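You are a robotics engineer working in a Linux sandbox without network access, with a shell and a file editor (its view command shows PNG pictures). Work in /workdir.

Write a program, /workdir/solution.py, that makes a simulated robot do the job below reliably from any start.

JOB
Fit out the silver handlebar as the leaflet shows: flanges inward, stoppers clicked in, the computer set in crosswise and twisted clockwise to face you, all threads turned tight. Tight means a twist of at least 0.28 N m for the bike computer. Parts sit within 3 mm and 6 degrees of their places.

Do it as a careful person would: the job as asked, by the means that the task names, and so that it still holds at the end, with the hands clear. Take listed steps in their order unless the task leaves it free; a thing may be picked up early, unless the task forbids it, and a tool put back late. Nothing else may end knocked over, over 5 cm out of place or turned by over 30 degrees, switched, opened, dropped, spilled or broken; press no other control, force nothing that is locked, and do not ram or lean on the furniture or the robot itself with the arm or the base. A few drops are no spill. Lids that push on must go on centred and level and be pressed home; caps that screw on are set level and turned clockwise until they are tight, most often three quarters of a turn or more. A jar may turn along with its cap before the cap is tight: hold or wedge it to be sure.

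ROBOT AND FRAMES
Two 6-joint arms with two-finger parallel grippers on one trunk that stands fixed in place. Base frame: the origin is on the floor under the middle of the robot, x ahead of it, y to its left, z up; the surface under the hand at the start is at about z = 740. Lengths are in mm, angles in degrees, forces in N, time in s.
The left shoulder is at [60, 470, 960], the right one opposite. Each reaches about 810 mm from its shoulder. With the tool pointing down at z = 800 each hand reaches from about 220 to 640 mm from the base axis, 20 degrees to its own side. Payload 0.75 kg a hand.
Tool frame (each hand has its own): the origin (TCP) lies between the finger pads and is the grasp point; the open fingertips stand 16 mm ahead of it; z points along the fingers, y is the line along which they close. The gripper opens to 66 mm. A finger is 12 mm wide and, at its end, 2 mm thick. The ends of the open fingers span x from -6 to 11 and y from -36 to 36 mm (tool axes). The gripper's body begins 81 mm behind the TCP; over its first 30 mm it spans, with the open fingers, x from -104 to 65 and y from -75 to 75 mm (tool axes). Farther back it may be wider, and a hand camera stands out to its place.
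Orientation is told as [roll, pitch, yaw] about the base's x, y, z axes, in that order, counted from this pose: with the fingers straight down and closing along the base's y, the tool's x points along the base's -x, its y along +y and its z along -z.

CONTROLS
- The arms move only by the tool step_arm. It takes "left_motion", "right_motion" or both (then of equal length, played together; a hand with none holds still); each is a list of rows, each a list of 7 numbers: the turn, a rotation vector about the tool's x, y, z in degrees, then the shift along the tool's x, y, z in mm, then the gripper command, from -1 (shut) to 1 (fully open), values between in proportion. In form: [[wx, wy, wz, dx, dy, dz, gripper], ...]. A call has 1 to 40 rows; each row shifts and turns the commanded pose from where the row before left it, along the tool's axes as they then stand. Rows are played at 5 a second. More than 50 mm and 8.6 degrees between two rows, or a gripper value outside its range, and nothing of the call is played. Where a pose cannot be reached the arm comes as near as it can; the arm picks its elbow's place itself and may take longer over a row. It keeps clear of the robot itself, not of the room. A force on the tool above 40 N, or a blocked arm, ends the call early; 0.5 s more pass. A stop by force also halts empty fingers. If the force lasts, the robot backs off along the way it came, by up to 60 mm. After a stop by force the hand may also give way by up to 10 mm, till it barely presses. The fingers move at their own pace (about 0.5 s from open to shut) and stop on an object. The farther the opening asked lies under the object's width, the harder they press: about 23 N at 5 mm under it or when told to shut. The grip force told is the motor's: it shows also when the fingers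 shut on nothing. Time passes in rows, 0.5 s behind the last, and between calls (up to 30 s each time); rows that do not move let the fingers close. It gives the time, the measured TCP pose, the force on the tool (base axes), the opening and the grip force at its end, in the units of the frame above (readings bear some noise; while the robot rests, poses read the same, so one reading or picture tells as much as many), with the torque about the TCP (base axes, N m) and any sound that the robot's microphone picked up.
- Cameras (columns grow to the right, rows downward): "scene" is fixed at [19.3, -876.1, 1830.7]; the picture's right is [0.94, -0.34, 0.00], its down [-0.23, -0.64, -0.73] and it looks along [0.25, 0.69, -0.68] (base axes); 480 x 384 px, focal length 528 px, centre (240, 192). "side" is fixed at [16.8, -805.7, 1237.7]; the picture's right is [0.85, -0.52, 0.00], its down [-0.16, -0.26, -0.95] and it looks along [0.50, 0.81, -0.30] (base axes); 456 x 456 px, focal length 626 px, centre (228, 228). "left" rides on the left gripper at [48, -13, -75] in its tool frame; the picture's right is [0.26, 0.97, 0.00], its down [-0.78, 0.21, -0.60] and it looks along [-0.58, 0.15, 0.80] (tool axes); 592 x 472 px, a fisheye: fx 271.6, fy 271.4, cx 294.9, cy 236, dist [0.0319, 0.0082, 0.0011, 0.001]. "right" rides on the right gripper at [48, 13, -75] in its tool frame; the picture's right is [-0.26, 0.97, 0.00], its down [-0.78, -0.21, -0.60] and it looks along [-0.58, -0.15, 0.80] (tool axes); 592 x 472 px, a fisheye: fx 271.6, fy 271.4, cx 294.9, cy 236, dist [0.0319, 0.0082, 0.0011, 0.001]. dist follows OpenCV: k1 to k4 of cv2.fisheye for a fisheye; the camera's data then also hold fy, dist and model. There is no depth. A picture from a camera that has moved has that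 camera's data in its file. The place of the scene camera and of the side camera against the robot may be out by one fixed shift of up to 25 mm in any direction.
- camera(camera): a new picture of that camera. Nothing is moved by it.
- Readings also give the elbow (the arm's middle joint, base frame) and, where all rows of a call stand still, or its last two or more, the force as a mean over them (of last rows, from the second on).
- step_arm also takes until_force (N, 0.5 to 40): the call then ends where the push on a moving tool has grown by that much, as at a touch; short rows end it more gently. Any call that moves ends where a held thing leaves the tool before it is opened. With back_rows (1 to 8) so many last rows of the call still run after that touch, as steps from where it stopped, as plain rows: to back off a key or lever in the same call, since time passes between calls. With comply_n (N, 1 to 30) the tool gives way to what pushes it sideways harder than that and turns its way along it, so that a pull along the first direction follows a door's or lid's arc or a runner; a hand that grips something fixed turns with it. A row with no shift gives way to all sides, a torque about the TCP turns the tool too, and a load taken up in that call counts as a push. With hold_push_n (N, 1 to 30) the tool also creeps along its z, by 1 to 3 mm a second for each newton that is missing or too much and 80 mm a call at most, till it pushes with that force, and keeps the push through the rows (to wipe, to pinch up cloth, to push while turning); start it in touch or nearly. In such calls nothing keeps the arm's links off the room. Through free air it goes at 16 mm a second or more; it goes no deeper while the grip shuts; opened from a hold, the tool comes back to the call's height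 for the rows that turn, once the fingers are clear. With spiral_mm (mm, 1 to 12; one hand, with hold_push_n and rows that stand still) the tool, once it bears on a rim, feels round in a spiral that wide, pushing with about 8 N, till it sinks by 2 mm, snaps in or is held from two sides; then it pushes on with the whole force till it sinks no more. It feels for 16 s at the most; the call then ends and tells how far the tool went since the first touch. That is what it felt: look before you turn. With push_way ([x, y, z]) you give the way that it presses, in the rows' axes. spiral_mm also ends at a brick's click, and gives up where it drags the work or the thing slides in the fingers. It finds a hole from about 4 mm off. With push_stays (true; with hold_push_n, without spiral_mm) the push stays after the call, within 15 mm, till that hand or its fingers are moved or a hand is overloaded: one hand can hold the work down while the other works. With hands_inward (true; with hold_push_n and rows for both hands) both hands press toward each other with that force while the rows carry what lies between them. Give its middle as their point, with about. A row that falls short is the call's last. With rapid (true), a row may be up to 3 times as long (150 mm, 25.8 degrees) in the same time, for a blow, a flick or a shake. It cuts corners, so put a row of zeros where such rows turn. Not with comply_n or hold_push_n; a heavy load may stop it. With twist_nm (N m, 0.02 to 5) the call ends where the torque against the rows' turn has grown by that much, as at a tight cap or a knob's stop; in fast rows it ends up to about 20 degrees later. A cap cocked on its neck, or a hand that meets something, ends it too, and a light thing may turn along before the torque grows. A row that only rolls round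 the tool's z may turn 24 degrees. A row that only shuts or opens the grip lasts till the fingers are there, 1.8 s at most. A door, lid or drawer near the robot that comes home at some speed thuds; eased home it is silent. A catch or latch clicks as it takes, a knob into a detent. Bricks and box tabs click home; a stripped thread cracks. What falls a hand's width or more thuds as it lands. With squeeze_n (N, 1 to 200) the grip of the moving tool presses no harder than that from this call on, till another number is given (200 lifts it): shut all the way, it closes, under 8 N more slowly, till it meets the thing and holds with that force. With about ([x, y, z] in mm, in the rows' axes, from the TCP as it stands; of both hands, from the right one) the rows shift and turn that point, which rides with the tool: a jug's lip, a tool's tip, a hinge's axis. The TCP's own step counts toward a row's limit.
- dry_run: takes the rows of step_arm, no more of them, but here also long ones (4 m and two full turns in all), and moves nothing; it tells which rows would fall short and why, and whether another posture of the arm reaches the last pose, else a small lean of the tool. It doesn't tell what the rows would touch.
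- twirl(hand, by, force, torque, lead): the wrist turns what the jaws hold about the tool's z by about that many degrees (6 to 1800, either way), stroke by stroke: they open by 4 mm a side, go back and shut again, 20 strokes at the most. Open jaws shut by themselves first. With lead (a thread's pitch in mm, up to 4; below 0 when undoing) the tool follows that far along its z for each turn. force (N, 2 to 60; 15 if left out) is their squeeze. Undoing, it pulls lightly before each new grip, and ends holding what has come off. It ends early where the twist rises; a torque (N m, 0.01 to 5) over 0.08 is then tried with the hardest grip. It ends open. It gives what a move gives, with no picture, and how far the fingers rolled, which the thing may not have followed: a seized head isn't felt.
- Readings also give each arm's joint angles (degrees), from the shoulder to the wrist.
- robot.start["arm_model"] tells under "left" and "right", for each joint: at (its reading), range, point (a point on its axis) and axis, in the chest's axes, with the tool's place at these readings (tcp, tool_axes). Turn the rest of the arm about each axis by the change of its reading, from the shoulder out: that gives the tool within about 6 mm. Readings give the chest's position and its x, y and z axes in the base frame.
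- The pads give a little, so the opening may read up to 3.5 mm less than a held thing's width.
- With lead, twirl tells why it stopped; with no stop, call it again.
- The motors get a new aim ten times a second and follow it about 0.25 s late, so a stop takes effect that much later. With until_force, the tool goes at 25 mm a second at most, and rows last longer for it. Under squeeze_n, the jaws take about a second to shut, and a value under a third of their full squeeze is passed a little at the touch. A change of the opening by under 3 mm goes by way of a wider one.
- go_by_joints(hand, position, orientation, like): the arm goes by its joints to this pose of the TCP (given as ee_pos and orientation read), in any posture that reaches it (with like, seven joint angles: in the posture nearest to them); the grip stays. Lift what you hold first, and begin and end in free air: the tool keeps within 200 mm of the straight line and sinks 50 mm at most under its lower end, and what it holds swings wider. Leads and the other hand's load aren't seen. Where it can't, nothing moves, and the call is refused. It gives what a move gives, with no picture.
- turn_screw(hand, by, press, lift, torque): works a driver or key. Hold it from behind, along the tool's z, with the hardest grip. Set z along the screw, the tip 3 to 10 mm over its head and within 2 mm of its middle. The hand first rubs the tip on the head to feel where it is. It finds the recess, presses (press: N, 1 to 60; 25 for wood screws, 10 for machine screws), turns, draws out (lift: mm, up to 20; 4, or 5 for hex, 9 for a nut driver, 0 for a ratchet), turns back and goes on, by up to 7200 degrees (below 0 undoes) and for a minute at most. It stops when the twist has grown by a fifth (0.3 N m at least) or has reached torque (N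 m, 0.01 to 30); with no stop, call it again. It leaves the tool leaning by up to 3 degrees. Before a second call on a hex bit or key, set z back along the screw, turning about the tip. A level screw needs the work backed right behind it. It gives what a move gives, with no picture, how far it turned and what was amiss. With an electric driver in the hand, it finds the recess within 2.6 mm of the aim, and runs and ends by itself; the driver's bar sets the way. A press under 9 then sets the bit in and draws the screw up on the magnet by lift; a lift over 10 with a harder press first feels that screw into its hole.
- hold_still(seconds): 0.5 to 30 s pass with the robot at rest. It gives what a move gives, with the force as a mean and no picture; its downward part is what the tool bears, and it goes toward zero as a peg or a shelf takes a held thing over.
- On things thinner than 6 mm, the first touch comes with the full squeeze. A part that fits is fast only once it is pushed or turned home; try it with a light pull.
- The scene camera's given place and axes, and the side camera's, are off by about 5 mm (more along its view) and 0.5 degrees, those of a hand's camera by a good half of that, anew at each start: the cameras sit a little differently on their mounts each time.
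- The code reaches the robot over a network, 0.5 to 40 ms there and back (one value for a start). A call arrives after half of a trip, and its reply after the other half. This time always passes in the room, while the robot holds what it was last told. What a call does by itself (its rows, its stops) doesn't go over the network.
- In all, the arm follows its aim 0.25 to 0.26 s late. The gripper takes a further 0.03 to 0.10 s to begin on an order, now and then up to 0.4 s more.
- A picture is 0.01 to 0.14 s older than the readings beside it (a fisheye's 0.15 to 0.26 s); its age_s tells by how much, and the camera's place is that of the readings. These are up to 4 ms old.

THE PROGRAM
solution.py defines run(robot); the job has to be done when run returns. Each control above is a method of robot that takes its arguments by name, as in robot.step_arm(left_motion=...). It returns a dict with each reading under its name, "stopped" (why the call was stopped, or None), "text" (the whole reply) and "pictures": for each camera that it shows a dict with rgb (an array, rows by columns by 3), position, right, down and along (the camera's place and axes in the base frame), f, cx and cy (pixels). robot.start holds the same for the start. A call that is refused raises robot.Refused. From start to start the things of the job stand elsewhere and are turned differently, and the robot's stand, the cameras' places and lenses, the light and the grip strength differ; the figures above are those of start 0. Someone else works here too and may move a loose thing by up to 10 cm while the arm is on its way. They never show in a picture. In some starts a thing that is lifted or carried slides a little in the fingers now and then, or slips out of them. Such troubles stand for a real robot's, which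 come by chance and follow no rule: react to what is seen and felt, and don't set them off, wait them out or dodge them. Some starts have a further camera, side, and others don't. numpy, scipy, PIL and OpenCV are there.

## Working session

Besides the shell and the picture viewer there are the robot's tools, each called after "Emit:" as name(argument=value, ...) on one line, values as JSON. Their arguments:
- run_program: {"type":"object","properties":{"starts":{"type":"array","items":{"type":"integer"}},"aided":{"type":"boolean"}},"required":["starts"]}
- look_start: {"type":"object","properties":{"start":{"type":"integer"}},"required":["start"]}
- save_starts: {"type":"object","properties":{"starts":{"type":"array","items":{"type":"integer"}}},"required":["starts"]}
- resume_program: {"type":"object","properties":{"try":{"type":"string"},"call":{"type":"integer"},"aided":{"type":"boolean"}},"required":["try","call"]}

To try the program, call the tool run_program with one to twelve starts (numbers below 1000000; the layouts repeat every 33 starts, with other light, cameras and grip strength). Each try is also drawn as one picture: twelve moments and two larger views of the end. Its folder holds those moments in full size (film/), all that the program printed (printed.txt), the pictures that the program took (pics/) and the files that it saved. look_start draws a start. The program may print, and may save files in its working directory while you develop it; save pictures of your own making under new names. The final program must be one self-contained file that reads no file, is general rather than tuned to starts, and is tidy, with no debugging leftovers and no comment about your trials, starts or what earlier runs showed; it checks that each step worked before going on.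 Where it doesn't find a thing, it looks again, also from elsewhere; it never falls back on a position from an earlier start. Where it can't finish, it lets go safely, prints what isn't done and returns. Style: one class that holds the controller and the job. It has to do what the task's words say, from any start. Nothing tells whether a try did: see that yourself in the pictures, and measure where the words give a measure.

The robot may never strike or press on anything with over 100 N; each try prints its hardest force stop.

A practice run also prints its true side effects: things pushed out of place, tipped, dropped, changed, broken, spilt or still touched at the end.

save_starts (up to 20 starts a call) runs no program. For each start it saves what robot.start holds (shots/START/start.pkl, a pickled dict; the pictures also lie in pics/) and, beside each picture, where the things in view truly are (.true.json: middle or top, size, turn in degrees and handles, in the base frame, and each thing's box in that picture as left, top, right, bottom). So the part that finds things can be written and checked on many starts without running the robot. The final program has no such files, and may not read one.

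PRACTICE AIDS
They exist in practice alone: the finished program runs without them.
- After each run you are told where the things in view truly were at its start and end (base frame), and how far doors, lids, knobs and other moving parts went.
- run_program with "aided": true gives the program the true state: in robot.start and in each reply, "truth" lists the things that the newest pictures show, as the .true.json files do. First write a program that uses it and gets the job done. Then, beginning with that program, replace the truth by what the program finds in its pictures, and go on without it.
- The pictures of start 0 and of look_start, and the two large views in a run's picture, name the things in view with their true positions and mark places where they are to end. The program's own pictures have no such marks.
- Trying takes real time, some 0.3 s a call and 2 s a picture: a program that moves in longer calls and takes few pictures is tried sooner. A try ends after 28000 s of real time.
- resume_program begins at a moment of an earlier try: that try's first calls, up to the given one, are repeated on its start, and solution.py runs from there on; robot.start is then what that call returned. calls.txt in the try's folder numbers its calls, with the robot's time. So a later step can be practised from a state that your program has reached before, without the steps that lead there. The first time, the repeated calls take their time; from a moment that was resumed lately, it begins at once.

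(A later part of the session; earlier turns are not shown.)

```bash
cd /workdir && cat src/40_plan.py src/45_survey.py; cat t22.py t23.py t27.py
```

```text
    # ------------------------------------------------------------------ planning

    def obstacles(self, skip=None):
        lying = [part for part in self.parts if part is not skip and part["pose"] is not None]
        return self.fixtures + [b for part in lying for b in blocks_of(part["solid"], part["pose"])]

    def leeway(self, hand, q):
        """By how many degrees the arm stays clear of its limits and of a straight elbow or wrist."""
        motors = q - self.offset[hand]
        room = np.minimum(motors - self.limits[hand][0], self.limits[hand][1] - motors).min(-1) - 4 * DEG
        return np.min([room, q[..., 2] - 13 * DEG, q[..., 4] - 15 * DEG, 140 * DEG - np.abs(q[..., 3])], axis=0) / DEG

    def gaps(self, hand, q, width, blocks, load=None):
        """For sets of joint angles: the room left round the fingertips with their load, and round the rest of the arm."""
        elbow, wrist, T, _ = self.chain(hand, q)
        fingers = np.vstack([(FINGER_BALLS + [0, width / 2, 0, 0]) * [1, side, 1, 1] for side in (-1, 1)])
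        front = fingers[:, 2] > -20
        tips = fingers[front] if load is None else np.vstack([fingers[front], load])
        balls = np.vstack([tips, fingers[~front], HAND_BALLS])
        points = balls[:, :3] @ np.swapaxes(T[..., :3, :3], -1, -2) + T[..., None, :3, 3]
        forearm = wrist[..., None, :] + np.linspace(0.15, 1, 6)[:, None] * (elbow - wrist)[..., None, :]
        room = distances(blocks, np.concatenate([points, forearm], -2)) - np.r_[balls[:, 3], np.full(6, 38)]
        return room[..., :len(tips)].min(-1), room[..., len(tips):].min(-1)

    def load(self, hand):
        part = self.held[hand]
        return None if part is None else balls_of(part["solid"], part["in_hand"])

    def width(self, hand):
        return max(self.opening[hand], self.reply[hand + "_width"])

    def route(self, hand, goal):
        """A joint path to the goal that keeps clear of everything known, slower where it is tight; or None."""
        start, blocks = self.true_q(hand), self.obstacles()

        def room(q):
            return np.minimum(*self.gaps(hand, q, self.width(hand), blocks, self.load(hand)))

        ends = self.pose(hand, np.array([start, goal]))
        ends_room = room(np.array([start, goal]))

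        def passable(a, b):
            q = np.array([a] + self.spaced(hand, [a, b], 14, 5))
            away = np.linalg.norm(self.pose(hand, q)[:, None, :3, 3] - ends[:, :3, 3], axis=-1)
            return (room(q) > np.minimum(25, (ends_room - 1.5 + 0.15 * away).min(1))).all()

        nodes, way = np.array([start, goal]), [0, 1]
        if not passable(start, goal):
            chance = np.random.default_rng(0)
            vias = [shifted(T, by) for T in ends for d in (25, 60, 120, 200) for by in (d * EZ, -d * T[:3, 2], d * (EZ - EX) / 1.4, -d * EX)]
            for share in chance.uniform(-0.1, 1.1, 60):
                T = self.pose(hand, start + share * (goal - start))
                vias.append(frame(turn(chance.normal(0, 0.15, 3)) @ T[:3, :3], (*(T[:2, 3] + chance.normal((-30, 0), 50)), chance.uniform(880, 1060))))
            vias = self.joints(hand, np.array(vias))
            nodes = np.vstack([nodes, vias[(self.leeway(hand, vias) > 0) & (room(vias) > min(25, ends_room.min()))]])
            cost = np.linalg.norm((nodes[:, None] - nodes) * [5, 5, 4, 1.5, 2, 1], axis=-1) + 0.3
            passed = set()
            while True:
                length, before = dijkstra(cost, indices=1, return_predecessors=True)
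                if np.isinf(length[0]):
                    return None
                way = [0]
                while way[-1] != 1:
                    way.append(before[way[-1]])
                for i, j in zip(way[:-1], way[1:]):
                    if (i, j) not in passed and not passable(nodes[i], nodes[j]):
                        cost[i, j] = cost[j, i] = np.inf
                        break
                    passed.add((i, j))
                else:
                    break
        path = np.array([start] + self.spaced(hand, nodes[way], 5, 1.1))
        rows = np.r_[0, np.cumsum(1 / np.clip(room(path[1:]) / 7, 2, 6.5))]
        at = np.linspace(0, rows[-1], int(np.ceil(rows[-1])) + 1)[1:]
        return np.stack([np.interp(at, rows, angles) for angles in path.T], -1)

    def travel(self, hand, T):
        """Takes the tool to T through free air."""
        goal = self.joints(hand, T)
        path = self.route(hand, goal) if self.leeway(hand, goal) > -2 else None
        if path is None:
            raise RuntimeError(f"the {hand} hand finds no free way")
        if self.follow({hand: path}) or np.abs(goal - self.true_q(hand)).max() > 6 * DEG:
            raise RuntimeError(f"the {hand} hand was stopped on its way")

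    @staticmethod
    def approach(T, distances_off):
        """Tool poses that lie back from T along the fingers."""
        return T[..., None, :, :] @ frame(p=-np.array(distances_off)[:, None] * EZ)

    def strain(self, hand, q):
        """The cost of working near the arm's limits."""
        leeway = self.leeway(hand, q)
        return np.where(leeway > 0, (np.maximum(20 - leeway, 0) / 10) ** 2, np.inf)

    @staticmethod
    def crowding(tips, body):
        """The cost of passing with only so much room round the fingertips and round the arm."""
        cost = 0.6 * np.maximum(4 - tips, 0) ** 2 + (np.maximum(20 - body, 0) / 4) ** 2
        return np.where((tips > -1) & (body > 2), cost, np.inf)

    def grasp_costs(self, hand, part, tools, prices, margin=0.0):
        """What it costs to take the part with each of these tool poses, and the way in and the opening for each.

        Poses that cannot come within the margin of the best are not looked into."""
        shape = tools.shape[:-2]
        tools, prices = tools.reshape(-1, 4, 4), np.broadcast_to(prices, shape).ravel()
        costs, entries = np.full(len(tools), np.inf), np.zeros((len(tools), 4))
        queue = np.flatnonzero((tools[:, 2, 2] < -0.25) & (prices < np.inf))
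        least = prices[queue] + self.strain(hand, self.joints(hand, tools[queue]))
        queue, least = queue[np.argsort(least)], np.sort(least)
        blocks, across = np.array(self.obstacles(part)), part["solid"]["across"]
        for first in range(0, len(queue), 40):
            if least[first] >= costs.min() + margin:
                break
            some = queue[first:first + 40]
            shut, body = self.gaps(hand, self.joints(hand, tools[some]), across - 2, blocks)
            possible = self.crowding(shut, body) < np.inf
            some, shut = some[possible], shut[possible]
            for upward, slack, price in ((0, 16, 0), (0, 9, 2), (1, 16, 0.5), (1, 9, 2.5)) if len(some) else ():
                ways = upward * EZ - (1 - upward) * tools[some, :3, 2]
                q = self.joints(hand, frame(p=ways[:, None] * np.array([[0], [12], [28], [48], [70]])) @ tools[some, None])
                tips, body = (gap.min(1) for gap in self.gaps(hand, q, across + slack, blocks))
                cost = prices[some] + price + self.strain(hand, q).max(1) + self.crowding(np.minimum(tips, shut), body)
                better = cost < costs[some]
                costs[some[better]], entries[some[better]] = cost[better], np.c_[ways, np.full(len(some), across + slack)][better]
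        return costs.reshape(shape), entries.reshape(shape + (4,))

    def threading(self, hand, in_hand, stations):
        """The best way for this hand to carry a part, held like that, along the bar: its cost and its tool pose at the bar's end."""
        rolls = np.arange(-48, 49, 8.0)
        upright = inverse(axis_frame(in_hand[:3, 3], in_hand[:3, 2], -EZ))
        at_end = self.ends[hand] @ frame(about(2, rolls * DEG)) @ upright
        q = self.joints(hand, frame(p=np.outer(stations, self.ends[hand][:3, 2])) @ at_end[:, None])
        tips, body = (gap.min(1) for gap in self.gaps(hand, q, RELEASE, self.fixtures))
        leeway = self.leeway(hand, q).min(1)
        cost = (rolls / 30) ** 2 + self.crowding(tips, body + 4) + (np.maximum(30 - leeway, 0) / 10) ** 2
        cost[leeway < 0] = np.inf
        return cost.min(), at_end[cost.argmin()]

    @staticmethod
    def holds(solid):
        """Ways to hold the part, as the tool's pose in its frame, each with its price."""
        if solid is COMPUTER:
            return [(clasping(flip, lean, along), (along / 20) ** 2) for flip in (0, 180)
                    for lean in (-45, -38, -30, -20, 0, 20, 28, 36, 43, 49, 55) for along in (-24, -12, 0, 12, 24)]
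        if solid is GRIP:
            ways = [(along, pitch, depth, ((along - 30) / 28) ** 2 + (pitch / 25) ** 2 + (depth - 3) / 4)
                    for along in (-25, 0, 18, 32) for pitch in (-20, 0, 20, 40) for depth in (3, 7, 10) if along < 32 or pitch >= 0]
        elif solid is COLLAR:
            ways = [(-1, pitch, depth, ((pitch - 10) / 25) ** 2 + ((depth - 3) / 4) ** 2)
                    for pitch in (-45, -20, 0, 12, 28, 45, 60) for depth in (3, 5, 7, 10)]
        else:
            ways = [(along, pitch, depth, ((pitch - 45) / 25) ** 2 + abs(depth - 7) / 4 + price)
                    for pitch in (-20, 0, 12, 28, 45, 60) for depth in (3, 7, 10) for along, price in ((max(flush(pitch, depth), -6), 0), (0, 6))]
        return [(holding(np.eye(4), along, 0, pitch, depth), price) for along, pitch, depth, price in ways]

    def grasps(self, solid, price_of):
        """Tool poses in the part's frame with their prices, to which price_of adds what each hold costs later on."""
        holds = self.holds(solid)
        turns = frame(about(2, np.arange(0, 360, 360 if solid is COMPUTER else 6) * DEG))
        turns = np.vstack([turns, frame(about(1, np.pi)) @ turns]) if solid is COLLAR else turns
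        prices = [price + price_of(inverse(hold)) for hold, price in holds]
        return np.vstack([turns @ hold for hold, _ in holds]), np.repeat(prices, len(turns))

    def plan_pick(self, part, uses):
        """The best way to take the part where it lies; uses holds the grasps of each hand that may take it."""
        plans = []
        for hand, (grasps, prices) in uses.items():
            tools = part["pose"] @ grasps
            costs, entries = self.grasp_costs(hand, part, tools, prices + 8 * tools[:, 2, 1] ** 2)
            plans.append({"cost": costs.min(), "hand": hand, "grasp": grasps[costs.argmin()], "entry": entries[costs.argmin()]})
        return min(plans, key=lambda plan: plan["cost"])

    def free_places(self, part, pose):
        """Poses on clear spots of the table in which the part could lie as it does in this pose."""
        solid, R = part["solid"], pose[:3, :3]
        height = max(outer * np.hypot(*R[2, :2]) - z * R[2, 2] for *ends, _, outer in solid["tubes"] for z in ends)
        spots = np.array([(*(self.stand[:2, 3] + (x, y)), TABLE + 12) for x in range(-300, -80, 30) for y in range(-385, 386, 35)])
        size = np.linalg.norm(balls_of(solid, np.eye(4))[:, :3], axis=1).max()
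        spots = spots[distances(self.obstacles(part)[1:], spots) > size + 18]
        yaws = np.arange(0, 360, 15 if solid is COMPUTER else 360 if abs(R[2, 2]) > 0.9 else 45) * DEG
        return (frame(p=spots[:, None] + (height - 12) * EZ) @ frame(about(2, yaws) @ R)).reshape(-1, 4, 4)

    def plan_relay(self, part, uses):
        """The best way to move the part to a place from which it can be taken for its use; at worst to the middle of the table."""
        places = self.free_places(part, part["pose"])
        carries = []
        for hand in HANDS:
            grasps, prices = self.grasps(part["solid"], lambda in_hand: 0)
            tools = part["pose"] @ grasps
            costs, entries = self.grasp_costs(hand, part, tools, prices + 8 * tools[:, 2, 1] ** 2, 8)
            good = np.argsort(costs)[:np.isfinite(costs).sum()]
            carries += [(hand, grasps[k], costs[k], entries[k]) for k in good[np.unique(np.geomspace(1, len(good), 14).astype(int)) - 1]] if len(good) else []
        if not carries or not len(places):
            return {"cost": np.inf}
        carrying = np.array([cost + self.strain(hand, self.joints(hand, places @ grasp)) for hand, grasp, cost, _ in carries]).min(0)
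        onward = 60 + np.linalg.norm(places[:, :2, 3] - (320, 0), axis=1) / 5
        for hand, (grasps, prices) in uses.items():
            good = np.flatnonzero(prices < prices.min() + 4)
            good = good[::len(good) // 40 + 1]
            costs = self.grasp_costs(hand, part, places[:, None] @ grasps[good], prices[good] + carrying[:, None], 4)[0]
            onward = np.fmin(onward, costs.min(1, initial=np.inf) - np.nan_to_num(carrying, posinf=0))
        plans = []
        for hand, grasp, cost, entry in carries:
            costs, exits = self.grasp_costs(hand, part, places @ grasp, cost + onward)
            k = costs.argmin()
            plans.append({"cost": costs[k], "hand": hand, "grasp": grasp, "entry": entry, "place": places[k], "exit": exits[k]})
        return min(plans, key=lambda plan: plan["cost"])

    # ------------------------------------------------------------------ surveying the table

    def move_both(self, position, yaw, lean):
        """Takes both hands to mirrored poses high over the table."""
        goals = {hand: self.joints(hand, downward(np.multiply(position, (1, SIDE[hand], 1)), -SIDE[hand] * yaw, lean)) for hand in HANDS}
        if self.follow({hand: self.spaced(hand, [self.true_q(hand), goals[hand]], 30, 7) for hand in HANDS}):
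            raise RuntimeError("a hand was stopped while looking round")

    def survey(self, shift=(0, 0, 0)):
        """Pictures of the whole table from both hands."""
        self.opening = dict.fromkeys(HANDS, OPEN)
        views = []
        for position, yaw, lean in SURVEY:
            self.move_both(np.add(position, shift), yaw, lean)
            self.play({hand: [self.aim[hand]] for hand in HANDS})
            views += [self.look(hand, rested=True) for hand in HANDS]
        self.move_both(*PARKED)
        return views

    def park(self, hand):
        position, yaw, lean = PARKED
        T = downward(np.multiply(position, (1, SIDE[hand], 1)), -SIDE[hand] * yaw, lean)
        if np.linalg.norm(difference(T, self.tool(hand)) * np.repeat([1, 100], 3)) > 25:
            self.travel(hand, T)

    def make_way(self, hand):
        """Parks the other hand."""
        self.park(HANDS[1 - HANDS.index(hand)])

    def get_bearings(self):
        """Calibrates the arms and finds the stand, the leaflet and the parts."""
        views, seats = [], dict(self.mount)
        for shift in SHIFTS:
            views = views[-20:] + self.survey(shift)
            self.mount = dict(seats)
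            agreeing, points = self.calibrate(views)
            if agreeing > 100 and self.locate_stand(views):
                break
        else:
            raise RuntimeError("the handlebar was not found")
        neighbours = [block(self.stand @ frame(p=(0, side * (off + 400), -140)), (600, 400, height))
                      for side in (-1, 1) for off, height in ((520, 55), (640, 200))]
        self.socket = self.stand
        self.fixed = ROOM + self.stand_blocks + [self.locate_leaflet(points)] + neighbours
        self.take_stock(views)

    def take_stock(self, views):
        """Finds the parts that still lie on the table."""
        x, y = self.stand[:2, 3]
        self.parts = [part for part in self.parts if "seat" in part]
        for solid, count in ((GRIP, 2), (COLLAR, 4), (STOPPER, 2), (COMPUTER, 1)):
            count -= sum(part["solid"] is solid for part in self.parts)
            found = self.find(solid, views, (x - 385, y - 540, TABLE + 8), (x + 20, y + 540, TABLE + 42), count) if count else []
            self.parts += [{"solid": solid, "pose": T} for T in found]
        for T in (part["pose"] for part in self.parts if part["solid"] is GRIP and 26 < part["pose"][2, 3] - TABLE < 40):
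            T = axis_frame(T[:3, 3], T[:3, 2] * (1, 1, 0), EZ)
            self.rests = [old for old in self.rests if np.linalg.norm(old[:3, 3] - T[:3, 3]) > 150] + [T]
        self.fixtures = self.fixed + [b for T in self.rests for b in rest_blocks(T)]
from util import *
def fitted(n):
    j=world(n); j.socket=j.stand; j.offset={h:np.zeros(6) for h in HANDS}
    j.parts=[{'solid':so,'pose':j.on_bar(h,s),'seat':(h,s)} for h in HANDS for _,so,s in SEATS]
    return j
if __name__=='__main__':
  for n in (0,3,4,12,11,5,8,2,1,13):
    j=fitted(n); blocks=j.obstacles(); hand,grasp,highest=j.plan_twist()
    print(n,j.stand[:2,3],hand,highest)
    yaws=np.arange(90,-1,-10.); poses=j.in_socket(yaws)
    for leans,lim in (((20,28,36,44),65),((20,28,36,44,50,56,62),65)):
        best=np.full(len(yaws),np.inf); how=['']*len(yaws)
        for hand in HANDS:
            for end in (-1,1):
                for heading in j.bearing(hand)+np.arange(-45,46,15):
                    slant=np.arccos(-end*poses[:,:3,1]@about(2,heading*DEG)[:,0])/DEG
                    for lean in leans:
                        q=j.joints(hand,j.pushing(poses,-1,end,heading,lean,np.array([[0],[8]])))
                        cost=np.where(slant<lim,(j.strain(hand,q)+j.crowding(*j.gaps(hand,q,0,blocks))/4).max(0)+(slant/50)**2,np.inf)
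                        for k in np.flatnonzero(cost<best): best[k]=cost[k]; how[k]='%s%+d/%d/%d'%(hand[0],end,heading,lean)
        print('   ',' '.join('%d:%.1f(%s)'%a for a in zip(yaws,best,how) if a[0]>highest-20))
from t22 import *
for n in (0,3,4,12,11,5,8,2,1,13):
    j=fitted(n); hand,grasp,highest=j.plan_twist(); yaw=90.; part={'solid':COMPUTER,'pose':None}; out=[]
    t=time.time()
    while yaw>highest+1:
        p=j.plan_nudge(part,j.in_socket(yaw),highest-16-yaw,115)
        if p['cost']==np.inf: out.append('STUCK'); break
        out.append('%.0f:%s %s by %.0f c%.1f'%(yaw,p['hand'][0],np.round(p['how'][1:]),p['by'],p['cost'])); yaw+=p['by']*.88
    print(n,j.stand[:2,3],hand,highest,out,'%.0f'%yaw,'%.1fs'%(time.time()-t))
from t22 import *
j=fitted(12); blocks=j.obstacles(); hand='right'; yaws=np.arange(90,19,-10.); poses=j.in_socket(yaws)
for end in (1,-1):
  for heading in j.bearing(hand)+np.arange(-15,31,10):
    slant=np.arccos(-end*poses[:,:3,1]@about(2,heading*DEG)[:,0])/DEG
    for lean in (44,50,56,62):
        q=j.joints(hand,j.pushing(poses,-1,end,heading,lean)); t,b=j.gaps(hand,q,0,blocks); lw=j.leeway(hand,q)
        if ((lw>0)&(t>-1)&(b>2)&(slant<130)).any(): print(end,'%.0f'%heading,lean,' '.join('%3.0f/%2.0f/%2.0f,%2.0f'%a for a in zip(slant,np.maximum(lw,-9),t,b)))
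```

```bash
cd /workdir && python3 t27.py; python3 t23.py; cat sm.sh; cat util.py
```

```text
1 19 44  19/ 8/13,13  29/ 5/16,13  39/-2/16,13  49/-9/14,13  59/-9/11,12  69/-9/ 8,11  79/-9/ 2,11  89/-9/-3,11
1 19 50  19/12/ 9, 2  29/10/13, 2  39/ 8/16, 2  49/ 5/14, 2  59/ 2/13, 5  69/-9/12, 7  79/-9/ 6, 5  89/-9/ 2, 3
1 29 44  29/11/14,13  39/ 8/16,13  49/ 6/15,13  59/-0/13,14  69/-9/12,15  79/-9/ 8,14  89/-9/ 5,13  99/-9/ 1,13
1 29 50  29/12/11, 2  39/13/15, 2  49/11/14, 2  59/ 8/13, 3  69/ 5/12, 6  79/-9/11, 5  89/-9/ 9, 4  99/-9/ 6, 3
1 39 44  39/11/13,16  49/ 9/15,17  59/ 6/13,18  69/-1/13,19  79/-9/12,17  89/-9/11,15  99/-9/ 8,14 109/-9/ 4,13
1 39 50  39/11/10, 8  49/12/13, 7  59/11/13, 8  69/ 8/12, 8  79/-4/13, 6  89/-9/12, 5  99/-9/10, 4 109/-9/ 8, 3
1 49 44  49/10/13,16  59/ 7/13,17  69/ 2/13,20  79/-9/14,17  89/-9/15,15  99/-9/13,14 109/-9/10,13 119/-9/ 7,13
1 49 50  49/14/10,12  59/12/13,12  69/ 9/12,10  79/ 0/13, 6  89/-9/14, 5  99/-9/12, 4 109/-9/10, 4 119/-9/ 8, 3
1 49 56  49/ 6/ 7, 2  59/ 7/11, 2  69/ 9/10,-0  79/ 6/10,-5  89/-2/14,-5  99/-9/14,-4 109/-9/12,-3 119/-9/ 9,-3
1 59 44  59/ 5/13,16  69/-3/13,18  79/-9/16,17  89/-9/17,16  99/-9/17,15 109/-9/15,14 119/-9/13,14 129/-9/10,13
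1 59 50  59/10/11,12  69/ 7/12,11  79/-4/13, 8  89/-9/15, 5  99/-9/14, 5 109/-9/12, 5 119/-9/10, 5 129/-9/ 8, 5
1 59 56  59/12/ 8, 3  69/10/10, 2  79/ 5/10,-3  89/-5/14,-4  99/-9/14,-4 109/-9/12,-4 119/-9/ 9,-2 129/-9/ 7,-1
-1 19 44 161/-9/-1,21 151/-9/-1,23 141/-9/-0,24 131/-9/ 1,24 121/-2/ 4,23 111/ 4/ 9,22 101/ 7/14,22  91/ 9/13,22
-1 19 50 161/-9/-12,16 151/-9/-12,17 141/ 1/-8,16 131/ 4/-4,15 121/ 7/ 1,14 111/ 9/ 6,13 101/11/11,12  91/12/12,12
-1 19 56 161/ 1/-17, 9 151/ 4/-13, 9 141/ 6/-9, 8 131/ 8/-5, 6 121/ 9/ 0, 4 111/ 8/ 5, 2 101/ 7/10, 2  91/ 7/12, 2
-1 29 44 151/-9/-1,23 141/-9/-1,24 131/-9/-1,25 121/-9/ 0,25 111/ 1/ 4,26 101/ 6/10,25  91/ 8/13,24  81/12/11,25
-1 29 50 151/-9/-12,14 141/-7/-12,14 131/ 2/-8,18 121/ 5/-3,19 111/ 8/ 2,16 101/10/ 7,14  91/12/12,13  81/10/10,14
-1 29 56 151/ 2/-17, 9 141/ 5/-13,12 131/ 7/-9,12 121/ 6/-4, 8 111/ 5/ 0, 5 101/ 3/ 6, 3  91/ 2/12, 2  81/-1/ 9, 3
-1 39 44 141/-9/ 2,24 131/-9/ 2,24 121/-9/ 2,25 111/-9/ 3,25 101/-3/ 6,27  91/ 5/12,26  81/10/11,24  71/16/13,26
-1 39 50 141/-9/-9,13 131/-9/-10,13 121/-1/-7,15 111/ 4/-2,20 101/ 7/ 3,19  91/ 9/ 9,16  81/13/10,13  71/ 9/12,15
-1 39 56 141/ 0/-16, 6 131/ 3/-12, 9 121/ 6/-8,13 111/ 8/-3,12 101/ 7/ 2, 8  91/ 5/ 8, 5  81/ 3/ 9, 3  71/-1/11, 4
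-1 49 44 131/-9/ 8,27 121/-9/ 8,27 111/-9/ 8,27 101/-9/ 9,28  91/-9/10,29  81/ 5/11,29  71/12/14,26  61/15/12,26
-1 49 50 131/-9/-3,15 121/-9/-3,15 111/-9/-3,15 101/-3/-1,17  91/ 4/ 5,23  81/ 9/10,18  71/15/13,15  61/15/12,16
-1 49 56 131/-9/-13, 4 121/-2/-11, 6 111/ 2/-7,11 101/ 5/-2,15  91/ 8/ 4,15  81/12/ 9, 8  71/ 9/13, 4  61/ 8/11, 5
-1 49 62 131/ 0/-15, 1 121/ 3/-12, 4 111/ 5/-7, 9 101/ 7/-2,13  91/ 9/ 4, 7  81/ 7/ 9,-2  71/ 6/12,-8  61/ 5/10,-6
-1 59 44 121/-9/ 4,25 111/-9/ 6,27 101/-9/ 7,28  91/-9/ 8,29  81/-9/10,31  71/ 5/14,29  61/10/16,27  51/11/13,26
-1 59 50 121/-9/ 6,21 111/-9/ 7,21 101/-9/ 8,21  91/-9/ 8,21  81/ 0/10,24  71/10/13,19  61/13/15,16  51/14/12,15
-1 59 56 121/-9/-1, 9 111/-9/-2, 9 101/-9/-2, 9  91/-2/ 1,12  81/ 5/ 9,18  71/12/13, 8  61/14/15, 5  51/16/12, 4
-1 59 62 121/-9/-9,-2 111/-8/-9,-2 101/-1/-5, 3  91/ 3/ 1, 8  81/ 8/ 9,10  71/13/12,-1  61/15/15,-6  51/16/11,-8
0 [670.  85.] left 10.0 ['90:l [  1. -32.  44.] by -73 c8.3', '26:l [  1. -47.  50.] by -32 c4.1'] -2 0.7s
3 [620.  85.] left 18.0 ['90:l [  1. -35.  36.] by -73 c4.2', '25:l [  1. -50.  44.] by -23 c0.5'] 5 0.6s
4 [620.  35.] left 10.0 ['90:l [  1. -23.  44.] by -73 c7.3', '26:l [  1. -53.  50.] by -32 c1.6'] -2 0.6s
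12 [670. -65.] right 38.0 ['90:r [ 1. 49. 50.] by -15 c18.6', '77:r [ 1. 49. 50.] by -9 c19.1', '69:r [ 1. 34. 44.] by -9 c21.5', '62:r [ 1. 34. 50.] by -8 c18.2', '54:r [ 1. 19. 50.] by -9 c21.8', '46:r [-1. 49. 50.] by -24 c10.3'] 25 1.7s
11 [ 670. -115.] right 58.0 ['90:r [ 1. 15. 44.] by -48 c5.9'] 48 0.3s
5 [620. -15.] right 54.0 ['90:l [  1. -41.  44.] by -52 c1.7'] 44 0.3s
8 [620. -65.] right 70.0 ['90:r [ 1. 21. 44.] by -36 c2.5'] 58 0.3s
2 [ 620. -115.] right 54.0 ['90:r [ 1. 17. 44.] by -52 c1.7'] 44 0.3s
1 [570. -15.] right 82.0 ['90:l [  1. -29.  36.] by -24 c0.3'] 69 0.2s
13 [ 570. -115.] right 82.0 ['90:r [  1. -10.  36.] by -24 c0.1'] 69 0.3s
#!/bin/bash
# compact summary of a run's dbg files
for d in runs/$1_*; do f=$d/dbg.txt; echo "$(basename $d): tips $(grep -c '  tip' $f) picks $(grep -c '  at #' $f) unjam $(grep -c unjam $f) | thumbs $(grep thumb $f | awk '{printf "%s%s ",$2,($3=="[]"?"-":$3)}' | tr -d "[]'" ) | gaps $(grep '  gap' $f | awk '{printf "%s ",$2}') | over $(grep -c '  over' $f) reads $(grep -o 'read [-0-9.]*' $f | awk '{printf "%s ",$2}')"; done
import os; os.environ.setdefault('OMP_NUM_THREADS','1'); os.environ.setdefault('OPENBLAS_NUM_THREADS','1')
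from job import *
import re, glob, json, sys
import __main__; __main__.Refused=type("Refused",(Exception,),{})
class FakeRobot:
    def __init__(s,start): s.start=start
def load(run,fresh=True,name="log"):
    d=pickle.load(open(f'/workdir/runs/{run}/{name}.pkl','rb'))
    j=Dev(FakeRobot(d["start"]))
    if fresh: j.views=d['views']; j.hist=d['hist']
    else: j.__dict__.update(d)
    return j
def truth(n):
    th={}
    for f in glob.glob(f'/workdir/shots/{n%33}/pics/*.true.json'):
        for t in json.load(open(f))['things']: th[(t['name'],tuple(t['centre']))]=t
    return list(th.values())
def show(ims,cols,name='a',sc=1):
    ims=[cv2.resize(i,None,fx=sc,fy=sc,interpolation=cv2.INTER_AREA if sc<1 else cv2.INTER_CUBIC) if sc!=1 else i for i in ims]
    H=max(i.shape[0] for i in ims); W=max(i.shape[1] for i in ims); rows=(len(ims)+cols-1)//cols
    M=np.zeros((rows*H,cols*W,3),np.uint8)
    for k,i in enumerate(ims): M[k//cols*H:k//cols*H+i.shape[0],k%cols*W:k%cols*W+i.shape[1]]=i if i.ndim==3 else i[...,None]
    cv2.imwrite(f'/workdir/view/{name}.png',M[:,:,::-1])
def loadcal(run):
    j=load(run); j.offset,j.mount,fx=pickle.load(open(f'/workdir/cal_{run}.pkl','rb'))
    for v,f in zip(j.views,fx): v['fix']=f
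    return j
def bright(im,g=0.55): return (255*(im/255.)**g).astype(np.uint8)
def overlay(j,solid,T,v,size=None,sc=3,g=0.7,pad=15,im=None):
    L=inverse(j.camera(v))@T; P,N=outline(solid,inverse(L)[:3,3]); px=to_pixels(v['lens'],apply(L,P))
    lo=np.maximum(px.min(0)-pad,0).astype(int); hi=np.minimum(px.max(0)+pad,[591,471]).astype(int)
    if (hi-lo).min()<8: return None
    if size: sc=size/(hi-lo).max()
    im=cv2.resize((bright(v['rgb'],g) if im is None else im)[lo[1]:hi[1],lo[0]:hi[0]],None,fx=sc,fy=sc,interpolation=cv2.INTER_CUBIC)
    for p in (px-lo+.5)*sc-.5: cv2.circle(im,(int(p[0]*8),int(p[1]*8)),8,(0,255,0),-1,cv2.LINE_AA,3)
    cv2.putText(im,str(v.get('n','')),(2,12),0,.45,(255,255,0),1)
    return im
def load5(run):
    import geo0
    V,X=geo0.load(run); j=loadcal('006_start13'); j.views=[]
    for n,p in enumerate(V):
        j.views.append({'hand':p['h'],'rgb':np.array(p['rgb']),'width':66.,'lens':j.lens['left'],'pose':frame(p['R'],p['C']),'n':n})
    j.camera=lambda v:v['pose']
    return j
def tposes(things):
    out=[]
    for t in things:
        c=np.array(t['centre'],float); y=t['yaw']*DEG
        if abs(c[1])>560: continue
        ax=np.array([-np.sin(y),np.cos(y),0])
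        if t['name']=='lock collar': out.append(('collar',COLLAR,axis_frame(c,ax,EZ)))
        if t['name']=='flanged grip': out.append(('grip',GRIP,axis_frame(c,ax,EZ)))
        if t['name']=='bar end stopper': out.append(('stopper',STOPPER,axis_frame(c+[0,0,9],-EZ,EY)))
        if t['name']=='bike computer': out.append(('computer',COMPUTER,frame(about(2,y+np.pi/2),c+[0,0,10])))
    return out
def nearest(j,solid,T,n=4,views=None):
    sc=[]
    for v in views or j.views:
        e=j.edges(solid,T,v,1)
        if e: sc.append((len(e[0])*np.median(e[3]),v['n'],v))
    return [s[2] for s in sorted(sc,key=lambda s:-s[0])[:n]]
def shapefit(make,p,groups,its=5,spread=(5,5,5,10,10,.1),prior=1.):
    # groups: list of [j,T,views]; joint Gauss-Newton over shape and poses
    p=np.array(p,float); p0=p.copy()
    for it in range(its):
        S=make(p); n=len(p); H=np.zeros((n+6*len(groups),)*2); g=np.zeros(len(H)); H[:n,:n]=np.eye(n)/prior**2; g[:n]=(p0-p)/prior**2; rs=[]
        for gi,G in enumerate(groups):
            j,T,V=G; T,sh=j.fit(S,T,V,spread,(2.5,1.5,1,.7,.7)); G[1]=T
            idx=np.r_[:n,n+6*gi:n+6*gi+6]; H[idx[n:],idx[n:]]+=(np.array(spread)*np.repeat([1,DEG],3))**-2.
            for v in V:
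                e=j.edges(S,T,v,1)
                if not e: continue
                P,N,off,sc,con=e; eye=(inverse(T)@j.camera(v))[:3,3]; Js=[]
                for k in range(n):
                    P2,N2=outline(make(p+.1*np.eye(n)[k]),eye); d=np.linalg.norm(P[:,None]-P2[None],axis=2); b=d.argmin(1)
                    Js.append(((P2[b]-P)*N).sum(1)/.1*(d.min(1)<.3))
                J=np.c_[np.array(Js).T,N,np.cross(P,N)]; noise=.4/sc+.05; w=np.clip(con/.15,0,1)**2/(1+(off/1.5/noise)**2)**2/(4*noise**2)
                H[np.ix_(idx,idx)]+=J.T@(J*w[:,None]); g[idx]+=J.T@(w*off); rs+=list(np.abs(off*sc)[con>.1])
        x=np.linalg.solve(H,g); p=p+x[:n]
        for gi,G in enumerate(groups): G[1]=G[1]@nudged(np.eye(4),x[n+6*gi:n+6*gi+6])
    print(p,'+-',np.sqrt(np.diag(np.linalg.inv(H)))[:n],'median px',np.median(rs))
    return p
def render(j,v,blocks,box=None,sc=2,g=.6):
    x0,y0,x1,y1=box or (0,0,592,472)
    px=np.stack(np.meshgrid(np.arange(x0,x1,1.),np.arange(y0,y1,1.)),-1); C=j.camera(v); R=(to_rays(v['lens'],px)@C[:3,:3].T).reshape(-1,3); t=np.full(len(R),10.); act=np.arange(len(R))
    for _ in range(40):
        d=np.concatenate([distances(blocks,C[:3,3]+R[a]*t[a,None]) for a in np.array_split(act,max(1,len(act)//20000))]); t[act]+=d; act=act[(d>.05)&(t[act]<900)]
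        if not len(act): break
    t=np.minimum(t,900).reshape(px.shape[:2]).astype(np.float32)
    e=(np.abs(cv2.Laplacian(t,cv2.CV_32F))>3)&(t<=cv2.blur(t,(3,3)))
    im=cv2.resize(bright(v['rgb'],g)[y0:y1,x0:x1],None,fx=sc,fy=sc,interpolation=cv2.INTER_CUBIC)
    ys,xs=np.nonzero(e); im[ys*sc+sc//2,xs*sc+sc//2]=(0,255,0)
    cv2.putText(im,str(v.get('n','')),(2,12),0,.45,(255,255,0),1)
    return im
def world(n):
    j=load('006_start13'); M=pickle.load(open('/workdir/mounts.pkl','rb'))[n]; th=truth(n)
    j.stand=frame(p=[*M,881]); j.stand_blocks=stand_blocks(j.stand); j.ends={h:j.stand@bar_end(SIDE[h]) for h in HANDS}
    lf=[t for t in th if t['name']=='handlebar leaflet']
    c,y=(np.array(lf[0]['centre'])-[20,0,0],lf[0]['yaw']+90) if lf else (np.array([M[0]+30,M[1],873]),0)
    j.fixtures=ROOM+j.stand_blocks+[block(frame(about(2,y*DEG)@about(1,-54*DEG),c)@frame(p=(0,0,-30)),(230,250,33))]
    rests=[t for t in th if 'grip rest' in t['name']]
    for nm,so,T in tposes(th):
        if abs(T[1,3]-M[1])>500: continue
        if so in (GRIP,COLLAR):
            r=min(rests,key=lambda r:abs(np.cross([np.cos(r['yaw']*DEG),np.sin(r['yaw']*DEG),0],T[:3,3]-r['centre'])[2])+.3*np.linalg.norm(T[:3,3]-r['centre']))
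            T=axis_frame(T[:3,3],-np.array([np.cos(r['yaw']*DEG),np.sin(r['yaw']*DEG),0]),EZ)
            if so is GRIP: j.fixtures+=rest_blocks(T)
        if so is COMPUTER: T=shifted(T,[0,0,-2])
        if so is STOPPER and T[2,3]<761.5: T=frame(about(2,-51*DEG-np.pi/2)@about(1,112*DEG),T[:3,3]-[0,0,7])
        j.parts.append({'solid':so,'pose':T})
    return j
def topview(j,sc=.6,extra=()):
    xs,ys=np.arange(760,160,-2.),np.arange(560,-620,-2.)+j.stand[1,3]
    g=np.stack(np.meshgrid(xs,ys,indexing='ij'),-1); im=np.full(g.shape[:2]+(3,),255,np.uint8); B=np.array(j.obstacles()[1:])
    for z,c in ((746,(200,170,120)),(755,(230,120,40)),(772,(200,80,20)),(820,(120,120,255)),(845,(90,90,200)),(865,(60,60,60))):
        im[distances(B,np.concatenate([g,np.full(g.shape[:2]+(1,),z)],-1))<0]=c
    for T in [p['pose'] for p in j.parts]+list(extra):
        p=np.array([ys[0]-T[1,3],xs[0]-T[0,3]])/2; d=-T[1::-1,0]*25
        cv2.arrowedLine(im,tuple(p.astype(int).tolist()),tuple((p+d).astype(int).tolist()),(0,160,0),1)
    return im
def scatter(x,y,xl=None,yl=None,W=400,H=300,title=''):
    x,y=np.array(x),np.array(y); xl=xl or (x.min(),x.max()); yl=yl or (y.min(),y.max()); im=np.full((H,W,3),255,np.uint8)
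    f=lambda a,b:(int((a-xl[0])/(xl[1]-xl[0])*(W-1)),int((yl[1]-b)/(yl[1]-yl[0])*(H-1)))
    cv2.line(im,f(xl[0],0),f(xl[1],0),(180,180,180)); cv2.line(im,f(0,yl[0]),f(0,yl[1]),(180,180,180))
    for a,b in zip(x,y): cv2.circle(im,f(a,b),1,(0,0,200),-1)
    cv2.putText(im,'%s x %.1f..%.1f y %.1f..%.1f'%(title,*xl,*yl),(2,12),0,.4,(0,0,0),1); cv2.rectangle(im,(0,0),(W-1,H-1),(0,0,0))
    return im
```

```bash
cd /workdir && cat src/50_pick.py src/55_bar.py
```

```text
    # ------------------------------------------------------------------ picking up

    def refit(self, part, views):
        """Measures a lying part anew; tells whether it is still about where it was."""
        solid, best = part["solid"], (None, 0.0)
        for reaches in ((4, 2.5, 1.5, 1, 0.7), (10, 7, 5, 3, 2, 1, 0.7)):
            best = max(best, self.fit(solid, part["pose"], views, (6, 6, 3, 2, 2, 10), reaches=reaches), key=lambda fit: fit[1])
            if best[1] > 0.7:
                break
        self.note(solid, part["pose"][:3, 3], *best)
        if best[1] > 0.5:
            part["pose"] = best[0]
        return best[1] > 0.5

    def pick(self, part, plan):
        """Takes the part as planned, looking at it twice on the way in, and draws it clear."""
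        hand, way, name, views = plan["hand"], plan["entry"][:3], part["solid"]["name"], []
        self.make_way(hand)
        self.opening[hand] = plan["entry"][3]
        self.travel(hand, shifted(part["pose"] @ plan["grasp"], 70 * way))
        for off in (24, 0):
            views.append(self.look(hand))
            if not self.refit(part, views):
                raise RuntimeError(f"the {name} is not where it was")
            T = part["pose"] @ plan["grasp"]
            if self.slide(hand, shifted(T, off * way), 10 if off else 5):
                raise RuntimeError(f"the {hand} hand was stopped on its way to the {name}")
        self.settle(hand, T, 1.0, 3)
        self.tell(hand, "at", T)
        width = self.fingers(hand, 0)
        if abs(width - part["solid"]["across"] + 2) > 4.5:
            self.fingers(hand, plan["entry"][3])
            self.slide(hand, shifted(T, 70 * way))
            raise RuntimeError(f"the fingers did not close on the {name}")
        part["in_hand"] = inverse(plan["grasp"])
        part["in_hand"][[0, 2], 3] = (inverse(self.tool(hand)) @ part["pose"])[[0, 2], 3]
        if part["solid"] is COLLAR and part["in_hand"][0, 2] < 0:
            part["in_hand"] = part["in_hand"] @ frame(about(1, np.pi))
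        part["origin"], part["pose"], self.held[hand] = part["pose"], None, part
        part.pop("seat", None)
        raised = shifted(self.tool(hand), 7 * EZ)
        self.slide(hand, raised, 5)
        self.slide(hand, shifted(raised, 55 * way))

    def check_hold(self, hand, view):
        """Measures how the part lies in the fingers; tells whether it could."""
        part, tool = self.held[hand], self.pose(hand, view["q"] + self.offset[hand])
        best, middle = (None, 0.0), part["in_hand"][:3, 3]
        for angle in (0, 15, -15, 30, -30, 50, -50, 75, -75):
            for x, z in ((0, 0), (0, 6), (6, 0), (-6, 0), (0, -6)):
                if best[1] < 0.85:
                    guess = tool @ frame(about(1, angle * DEG), middle + (x, 0, z)) @ frame(p=-middle) @ part["in_hand"]
                    T, share = self.fit(part["solid"], guess, [view], (4, 0.7, 4, 3, 10, 3), tool, (4, 2.5, 1.5, 1, 0.7))
                    best = (T, share) if share > best[1] + 0.04 else best
        self.note(part["solid"], apply(tool, middle), *best)
        if best[1] > 0.5:
            part["in_hand"] = inverse(tool) @ best[0]
        return best[1] > 0.5

    def set_down(self, hand, T, way, opening):
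        """Lays the held part down with the tool at T."""
        part = self.held[hand]
        self.travel(hand, shifted(T, 8 * EZ + 50 * way))
        self.slide(hand, shifted(T, 8 * EZ))
        self.slide(hand, shifted(T, -2 * EZ), 3, free=False)
        part["pose"], self.held[hand] = self.tool(hand) @ part["in_hand"], None
        self.fingers(hand, opening)
        self.slide(hand, shifted(self.tool(hand), 60 * way))

    def lay_aside(self, hand):
        """Puts the held part back where it came from, or else on a clear spot of the table."""
        part = self.held[hand]
        ways = [part["origin"]] + [downward((0, 0, 0), 0, lean) @ part["in_hand"] for lean in (0, 30, -30)]
        places = [part["origin"][None]] + [self.free_places(part, pose) for pose in ways]
        tools = np.vstack(places) @ inverse(part["in_hand"])
        costs, exits = self.grasp_costs(hand, part, tools, np.repeat([0, 40, 80, 80, 80], [len(some) for some in places]))
        if costs.min() == np.inf:
            raise RuntimeError(f"there is no place for the {part['solid']['name']}")
        self.set_down(hand, tools[costs.argmin()], exits[costs.argmin(), :3], exits[costs.argmin(), 3])

    def stage(self, part, uses):
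        """Plans a pick that suits the part's use, first moving the part to a better place if need be."""
        bearable = min(prices.min() for _, prices in uses.values()) + (8 if part["solid"] in (STOPPER, COMPUTER) else 40)
        for _ in range(4):
            plan = self.plan_pick(part, uses)
            relay = self.plan_relay(part, uses) if plan["cost"] > bearable else plan
            if part["solid"] is COMPUTER and min(plan["cost"], relay["cost"]) > bearable and self.swivel(part):
                continue
            if relay["cost"] + 6 >= plan["cost"]:
                break
            self.pick(part, relay)
            self.set_down(relay["hand"], relay["place"] @ relay["grasp"], relay["exit"][:3], relay["exit"][3])
        else:
            plan = self.plan_pick(part, uses)
        if plan["cost"] == np.inf:
            raise RuntimeError(f"no hand can get at the {part['solid']['name']}")
        return plan

    # ------------------------------------------------------------------ fitting out the bar

    def on_bar(self, hand, s):
        return self.ends[hand] @ frame(p=s * EZ)

    def station(self, hand, T):
        """How far in from the bar's end T lies."""
        return (inverse(self.ends[hand]) @ T)[2, 3]

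    def sight_end(self, hand):
        """Measures the bar's end closely, with the camera of the hand that will work on it."""
        self.opening[hand], views = OPEN, []
        for roll in (-15, 30, 5):
            self.travel(hand, self.approach(holding(self.ends[hand], 5, SIDE[hand] * roll, 15), [40])[0])
            views.append(self.look(hand))
        T, share = self.fit(BAR_END, self.ends[hand], views, (4, 4, 4, 0.5, 0.7, 0.1), self.ends[hand])
        self.note(BAR_END, self.ends[hand][:3, 3], T, share)
        if share > 0.4:
            self.ends[hand] = axis_frame(T[:3, 3], T[:3, 2], EZ)

    def seen_on_bar(self, hand, solid, near, views, play=0.7):
        """The pose and share of a part's outline where it is on the bar, about that station and cocked by about play degrees."""
        shapes = [STOPPER_HEAD if solid is STOPPER else dict(solid, shaft=11.1)]
        if solid is COLLAR and near < 20:
            shapes.append(BUTTED_COLLAR)
        best = max((self.fit(shape, self.on_bar(hand, near + off), views, (1.5, 1.5, 5, play, play, 0.1), self.ends[hand], (4, 2.5, 1.5, 1, 0.7))
                    for shape in shapes for off in (0, -5, -10, -18, 5)), key=lambda fit: fit[1])
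        self.note(solid, self.on_bar(hand, near)[:3, 3], *best)
        return best

    def locate_on_bar(self, hand, part):
        """Measures where on the bar a part sits, from here and else from other sides; gives its station."""
        views = []
        for roll in (None, 20, -20):
            if roll:
                self.opening[hand] = OPEN
                self.travel(hand, self.approach(holding(part["pose"], -25, roll, 15), [55])[0])
            views = views[-1:] + [self.look(hand)]
            T, share = self.seen_on_bar(hand, part["solid"], self.station(hand, part["pose"]), views)
            if share > (0.45 if roll else 0.55):
                part["pose"] = axis_frame(T[:3, 3], self.ends[hand][:3, 2], EZ)
                return self.station(hand, T)
        self.parts = [other for other in self.parts if other is not part]
        raise RuntimeError(f"the {part['solid']['name']} is not on the bar")

    def offered(self, hand, lined_up, tilt, place):
        """The tool pose that holds the part nose down by that tilt, with its front at that place from the bar's end."""
        part, end = self.held[hand], self.ends[hand]
        front = frame(p=-part["solid"]["tubes"][-1][1] * EZ)
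        return end @ frame(about(0, tilt * DEG), place) @ front @ inverse(end) @ lined_up @ inverse(part["in_hand"])

    def line_up(self, hand, seat, tilt, place):
        """Brings the held part before the bar's end; gives its pose were it level and at that end."""
        part = self.held[hand]
        for _ in range(4):
            cost, T = self.threading(hand, part["in_hand"], np.linspace(-part["solid"]["tubes"][-1][1] - 25, seat, 3))
            if cost == np.inf:
                break
            lined_up = T @ part["in_hand"]
            self.travel(hand, self.offered(hand, lined_up, tilt, place - 17 * EZ))
            seen = self.check_hold(hand, self.look(hand))
            T = self.offered(hand, lined_up, tilt, place - EZ)
            if seen and self.leeway(hand, self.joints(hand, T)) > 0 and np.abs(difference(T, self.tool(hand))[3:]).max() < 8 * DEG:
                self.slide(hand, T, 4)
                self.settle(hand, T, 0.7)
                self.tell(hand, "pre", T)
                return lined_up
        raise RuntimeError(f"the {part['solid']['name']} cannot be lined up with the bar")

    def started(self, hand):
        """Whether the held part is on the bar: a stopper by how far it has gone in, a ring by its looks."""
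        part, end = self.held[hand], self.ends[hand]
        solid, T, share = part["solid"], self.carried(hand), 1.0
        if solid is not STOPPER:
            T, share = self.seen_on_bar(hand, solid, self.station(hand, T), [self.look(hand)], 4)
        tip = apply(inverse(end) @ T, solid["tubes"][-1][1] * EZ)
        print("   tip", tip, (inverse(end) @ T)[:2, 2] / DEG, "%.2f" % share, self.heard)
        if share < 0.6 or tip[2] < 4 or np.hypot(*tip[:2]) > 4 or T[:3, 2] @ end[:3, 2] < np.cos(9 * DEG):
            return False
        part["in_hand"] = inverse(self.tool(hand)) @ T
        return True

    def thread(self, hand, seat):
        """Starts the held part on the bar: a ring is hooked over the bar's upper edge and levelled, a stopper circles into the bore."""
        part, end = self.held[hand], self.ends[hand]
        solid, front = part["solid"], part["solid"]["tubes"][-1][1]
        for aside, up in ((0, 0.3), (0, -1), (0, 1.6), (1.2, 0.3), (-1.2, 0.3)):
            stages = np.array(PLUGGING if solid is STOPPER else HOOKING) + (0, aside, up, 0, 0, 0)
            lined_up, path = self.line_up(hand, seat, stages[0, 0], stages[0, 1:4]), []
            for tilt, *place, push, down in np.linspace(stages[:-1], stages[1:], 5, axis=1)[:, 1:].reshape(-1, 6):
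                path.append(self.loaded(hand, self.offered(hand, lined_up, tilt, place), push * end[:3, 2] - down * EZ, end[:3, 3]))
            part["seat"] = hand, seat
            self.follow({hand: path}, free=False)
            if self.started(hand) or "snap" in self.heard:
                return
            self.relax(hand)
            self.slide(hand, shifted(self.tool(hand), -(self.station(hand, self.carried(hand)) + front + 20) * end[:3, 2]), 5, free=False)
            del part["seat"]
        raise RuntimeError(f"the {solid['name']} does not go on the bar")

    def push_along(self, hand, goal, home):
        """Slides the held part in along the bar to that station, presses it home if told to, and lets it go."""
        part, axis = self.held[hand], self.ends[hand][:3, 2]
        front, up = part["solid"]["tubes"][-1][1], self.carried(hand)[:3, 1]

        def lined_up():
            P = self.carried(hand)
            guided = np.clip(self.station(hand, P) + front, 0, 2 * front)
            bearing = front - guided / 2
            if guided < 35:
                P = axis_frame(apply(P, bearing * EZ) - bearing * axis, axis, up)
            return self.station(hand, P), P[:3, 3], P @ inverse(part["in_hand"])

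        s, at, T = lined_up()
        for _ in range(16):
            before, stroke = s, min(goal - s, 16 if s < 0 else 30)
            if stroke < 2.5:
                break
            self.slide(hand, shifted(T, stroke * axis), 5, free=False)
            self.tell(hand, "stroke %.1f" % (s + stroke - goal), shifted(T, stroke * axis))
            s, at, T = lined_up()
            if s - before < 0.4 * stroke and goal - s > 5:
                wiggle = [frame(about(2, angle * DEG), at) @ frame(p=-at) @ T for angle in (0, 0, 1.2, 2.5, 0, -2.5, -1.2, 0)]
                self.follow({hand: [self.loaded(hand, T, 7 * min(k, 1) * axis, at) for k, T in enumerate(wiggle)]}, free=False)
                self.tell(hand, "unjam", T)
                s, at, T = lined_up()
            if s - before < 1:
                break
        if home:
            self.press(hand, T, 7 * axis, at)
            self.tell(hand, "press %.1f" % (lined_up()[0] - goal), T)
        self.relax(hand)
        part["pressed"] = home
        part["pose"], self.held[hand] = self.on_bar(hand, self.station(hand, self.carried(hand))), None
        self.fingers(hand, RELEASE)
        self.slide(hand, self.approach(self.tool(hand), [40])[0])

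    def reach_on_bar(self, hand, part, hold):
        """The tool pose for this hold on a part that is on the bar, from which the part can be pushed to its seat."""
        cost, T = self.threading(hand, inverse(hold), np.array([self.station(hand, part["pose"]), part["seat"][1]]))
        if cost == np.inf:
            raise RuntimeError(f"the {part['solid']['name']} cannot be reached on the bar")
        return shifted(T, (part["pose"] - self.ends[hand])[:3, 3])

    def regrip(self, hand, part):
        """Takes a part that is on the bar anew, with no finger ahead of it."""
        pitch, depth = (45, 7) if part["solid"] is STOPPER else (12, 3)
        hold = holding(np.eye(4), 25 if part["solid"] is GRIP else flush(pitch, depth) - 0.7, 0, pitch, depth)
        T = self.reach_on_bar(hand, part, hold)
        self.opening[hand] = RELEASE
        self.travel(hand, self.approach(T, [35])[0])
        self.slide(hand, T, 6)
        self.settle(hand, T, 0.8, 2)
        self.fingers(hand, 0)
        part["in_hand"], self.held[hand] = inverse(hold), part

    def click_in(self, hand, part):
        """Pushes on a stopper's head with the shut fingertips until it clicks."""
        axis, T = self.ends[hand][:3, 2], self.reach_on_bar(hand, part, holding(np.eye(4), -9, 0, 45, 15))
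        self.opening[hand] = 0
        self.travel(hand, shifted(T, -18 * axis))
        self.slide(hand, shifted(T, -4 * axis), 5)
        self.settle(hand, shifted(T, -4 * axis), 1.5, 2)
        T = shifted(T, (part["seat"][1] - self.station(hand, part["pose"])) * axis)
        self.slide(hand, shifted(T, -2 * axis), 3, free=False)
        self.tell(hand, "near %s" % self.heard, T)
        for force in (9, 14, 19):
            self.press(hand, T, force * axis, apply(T, 15 * EZ))
            self.tell(hand, "thumb %d %s" % (force, self.heard), T)
            if "snap" in self.heard[-1:]:
                break
        self.slide(hand, shifted(T, -15 * axis), 5, free=False)
        self.opening[hand] = RELEASE
        self.travel(hand, self.approach(T, [40])[0])

    def choose(self, hand, solid, seat):
        """The part of this kind that is laid out for this seat: on this hand's side, and an inner collar by its grip's flange."""
        lying = sorted((part for part in self.parts if "seat" not in part), key=lambda part: -SIDE[hand] * part["pose"][1, 3])
        grips, own = ([part for part in lying if part["solid"] is kind] for kind in (GRIP, solid))
        if not own:
            raise RuntimeError(f"no {solid['name']} was found")
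        if seat == SEATS[0][2] and grips:
            return min(own[:2], key=lambda part: np.linalg.norm(part["pose"][:3, 3] - apply(grips[0]["pose"], 94 * EZ)))
        return own[0]

    def fit_part(self, hand, solid, seat):
        """Puts a part of this kind on its seat, or finishes seating the one that is there."""
        part = next((part for part in self.parts if part.get("seat") == (hand, seat)), None)
        self.make_way(hand)
        if part is None:
            if seat == SEATS[0][2]:
                self.sight_end(hand)
            part, stations = self.choose(hand, solid, seat), np.linspace(-solid["tubes"][-1][1] - 25, seat, 3)
            self.pick(part, self.stage(part, {hand: self.grasps(solid, lambda in_hand: self.threading(hand, in_hand, stations)[0])}))
            self.heard = []
            self.thread(hand, seat)
            self.push_along(hand, *((seat, True) if solid is GRIP else (seat - 4, False)))
        for _ in range(4):
            gap = seat - self.locate_on_bar(hand, part)
            print("  gap %.1f" % gap, self.notes[-1][3], self.heard)
            if "snap" in self.heard[-1:] if solid is STOPPER else gap < 2.5 and part.get("pressed"):
                return
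            if solid is STOPPER and gap < 12:
                self.click_in(hand, part)
            else:
                self.regrip(hand, part)
                self.push_along(hand, *((seat - 4, False) if solid is STOPPER else (seat, True)))
        raise RuntimeError(f"the {solid['name']} does not go home")
```

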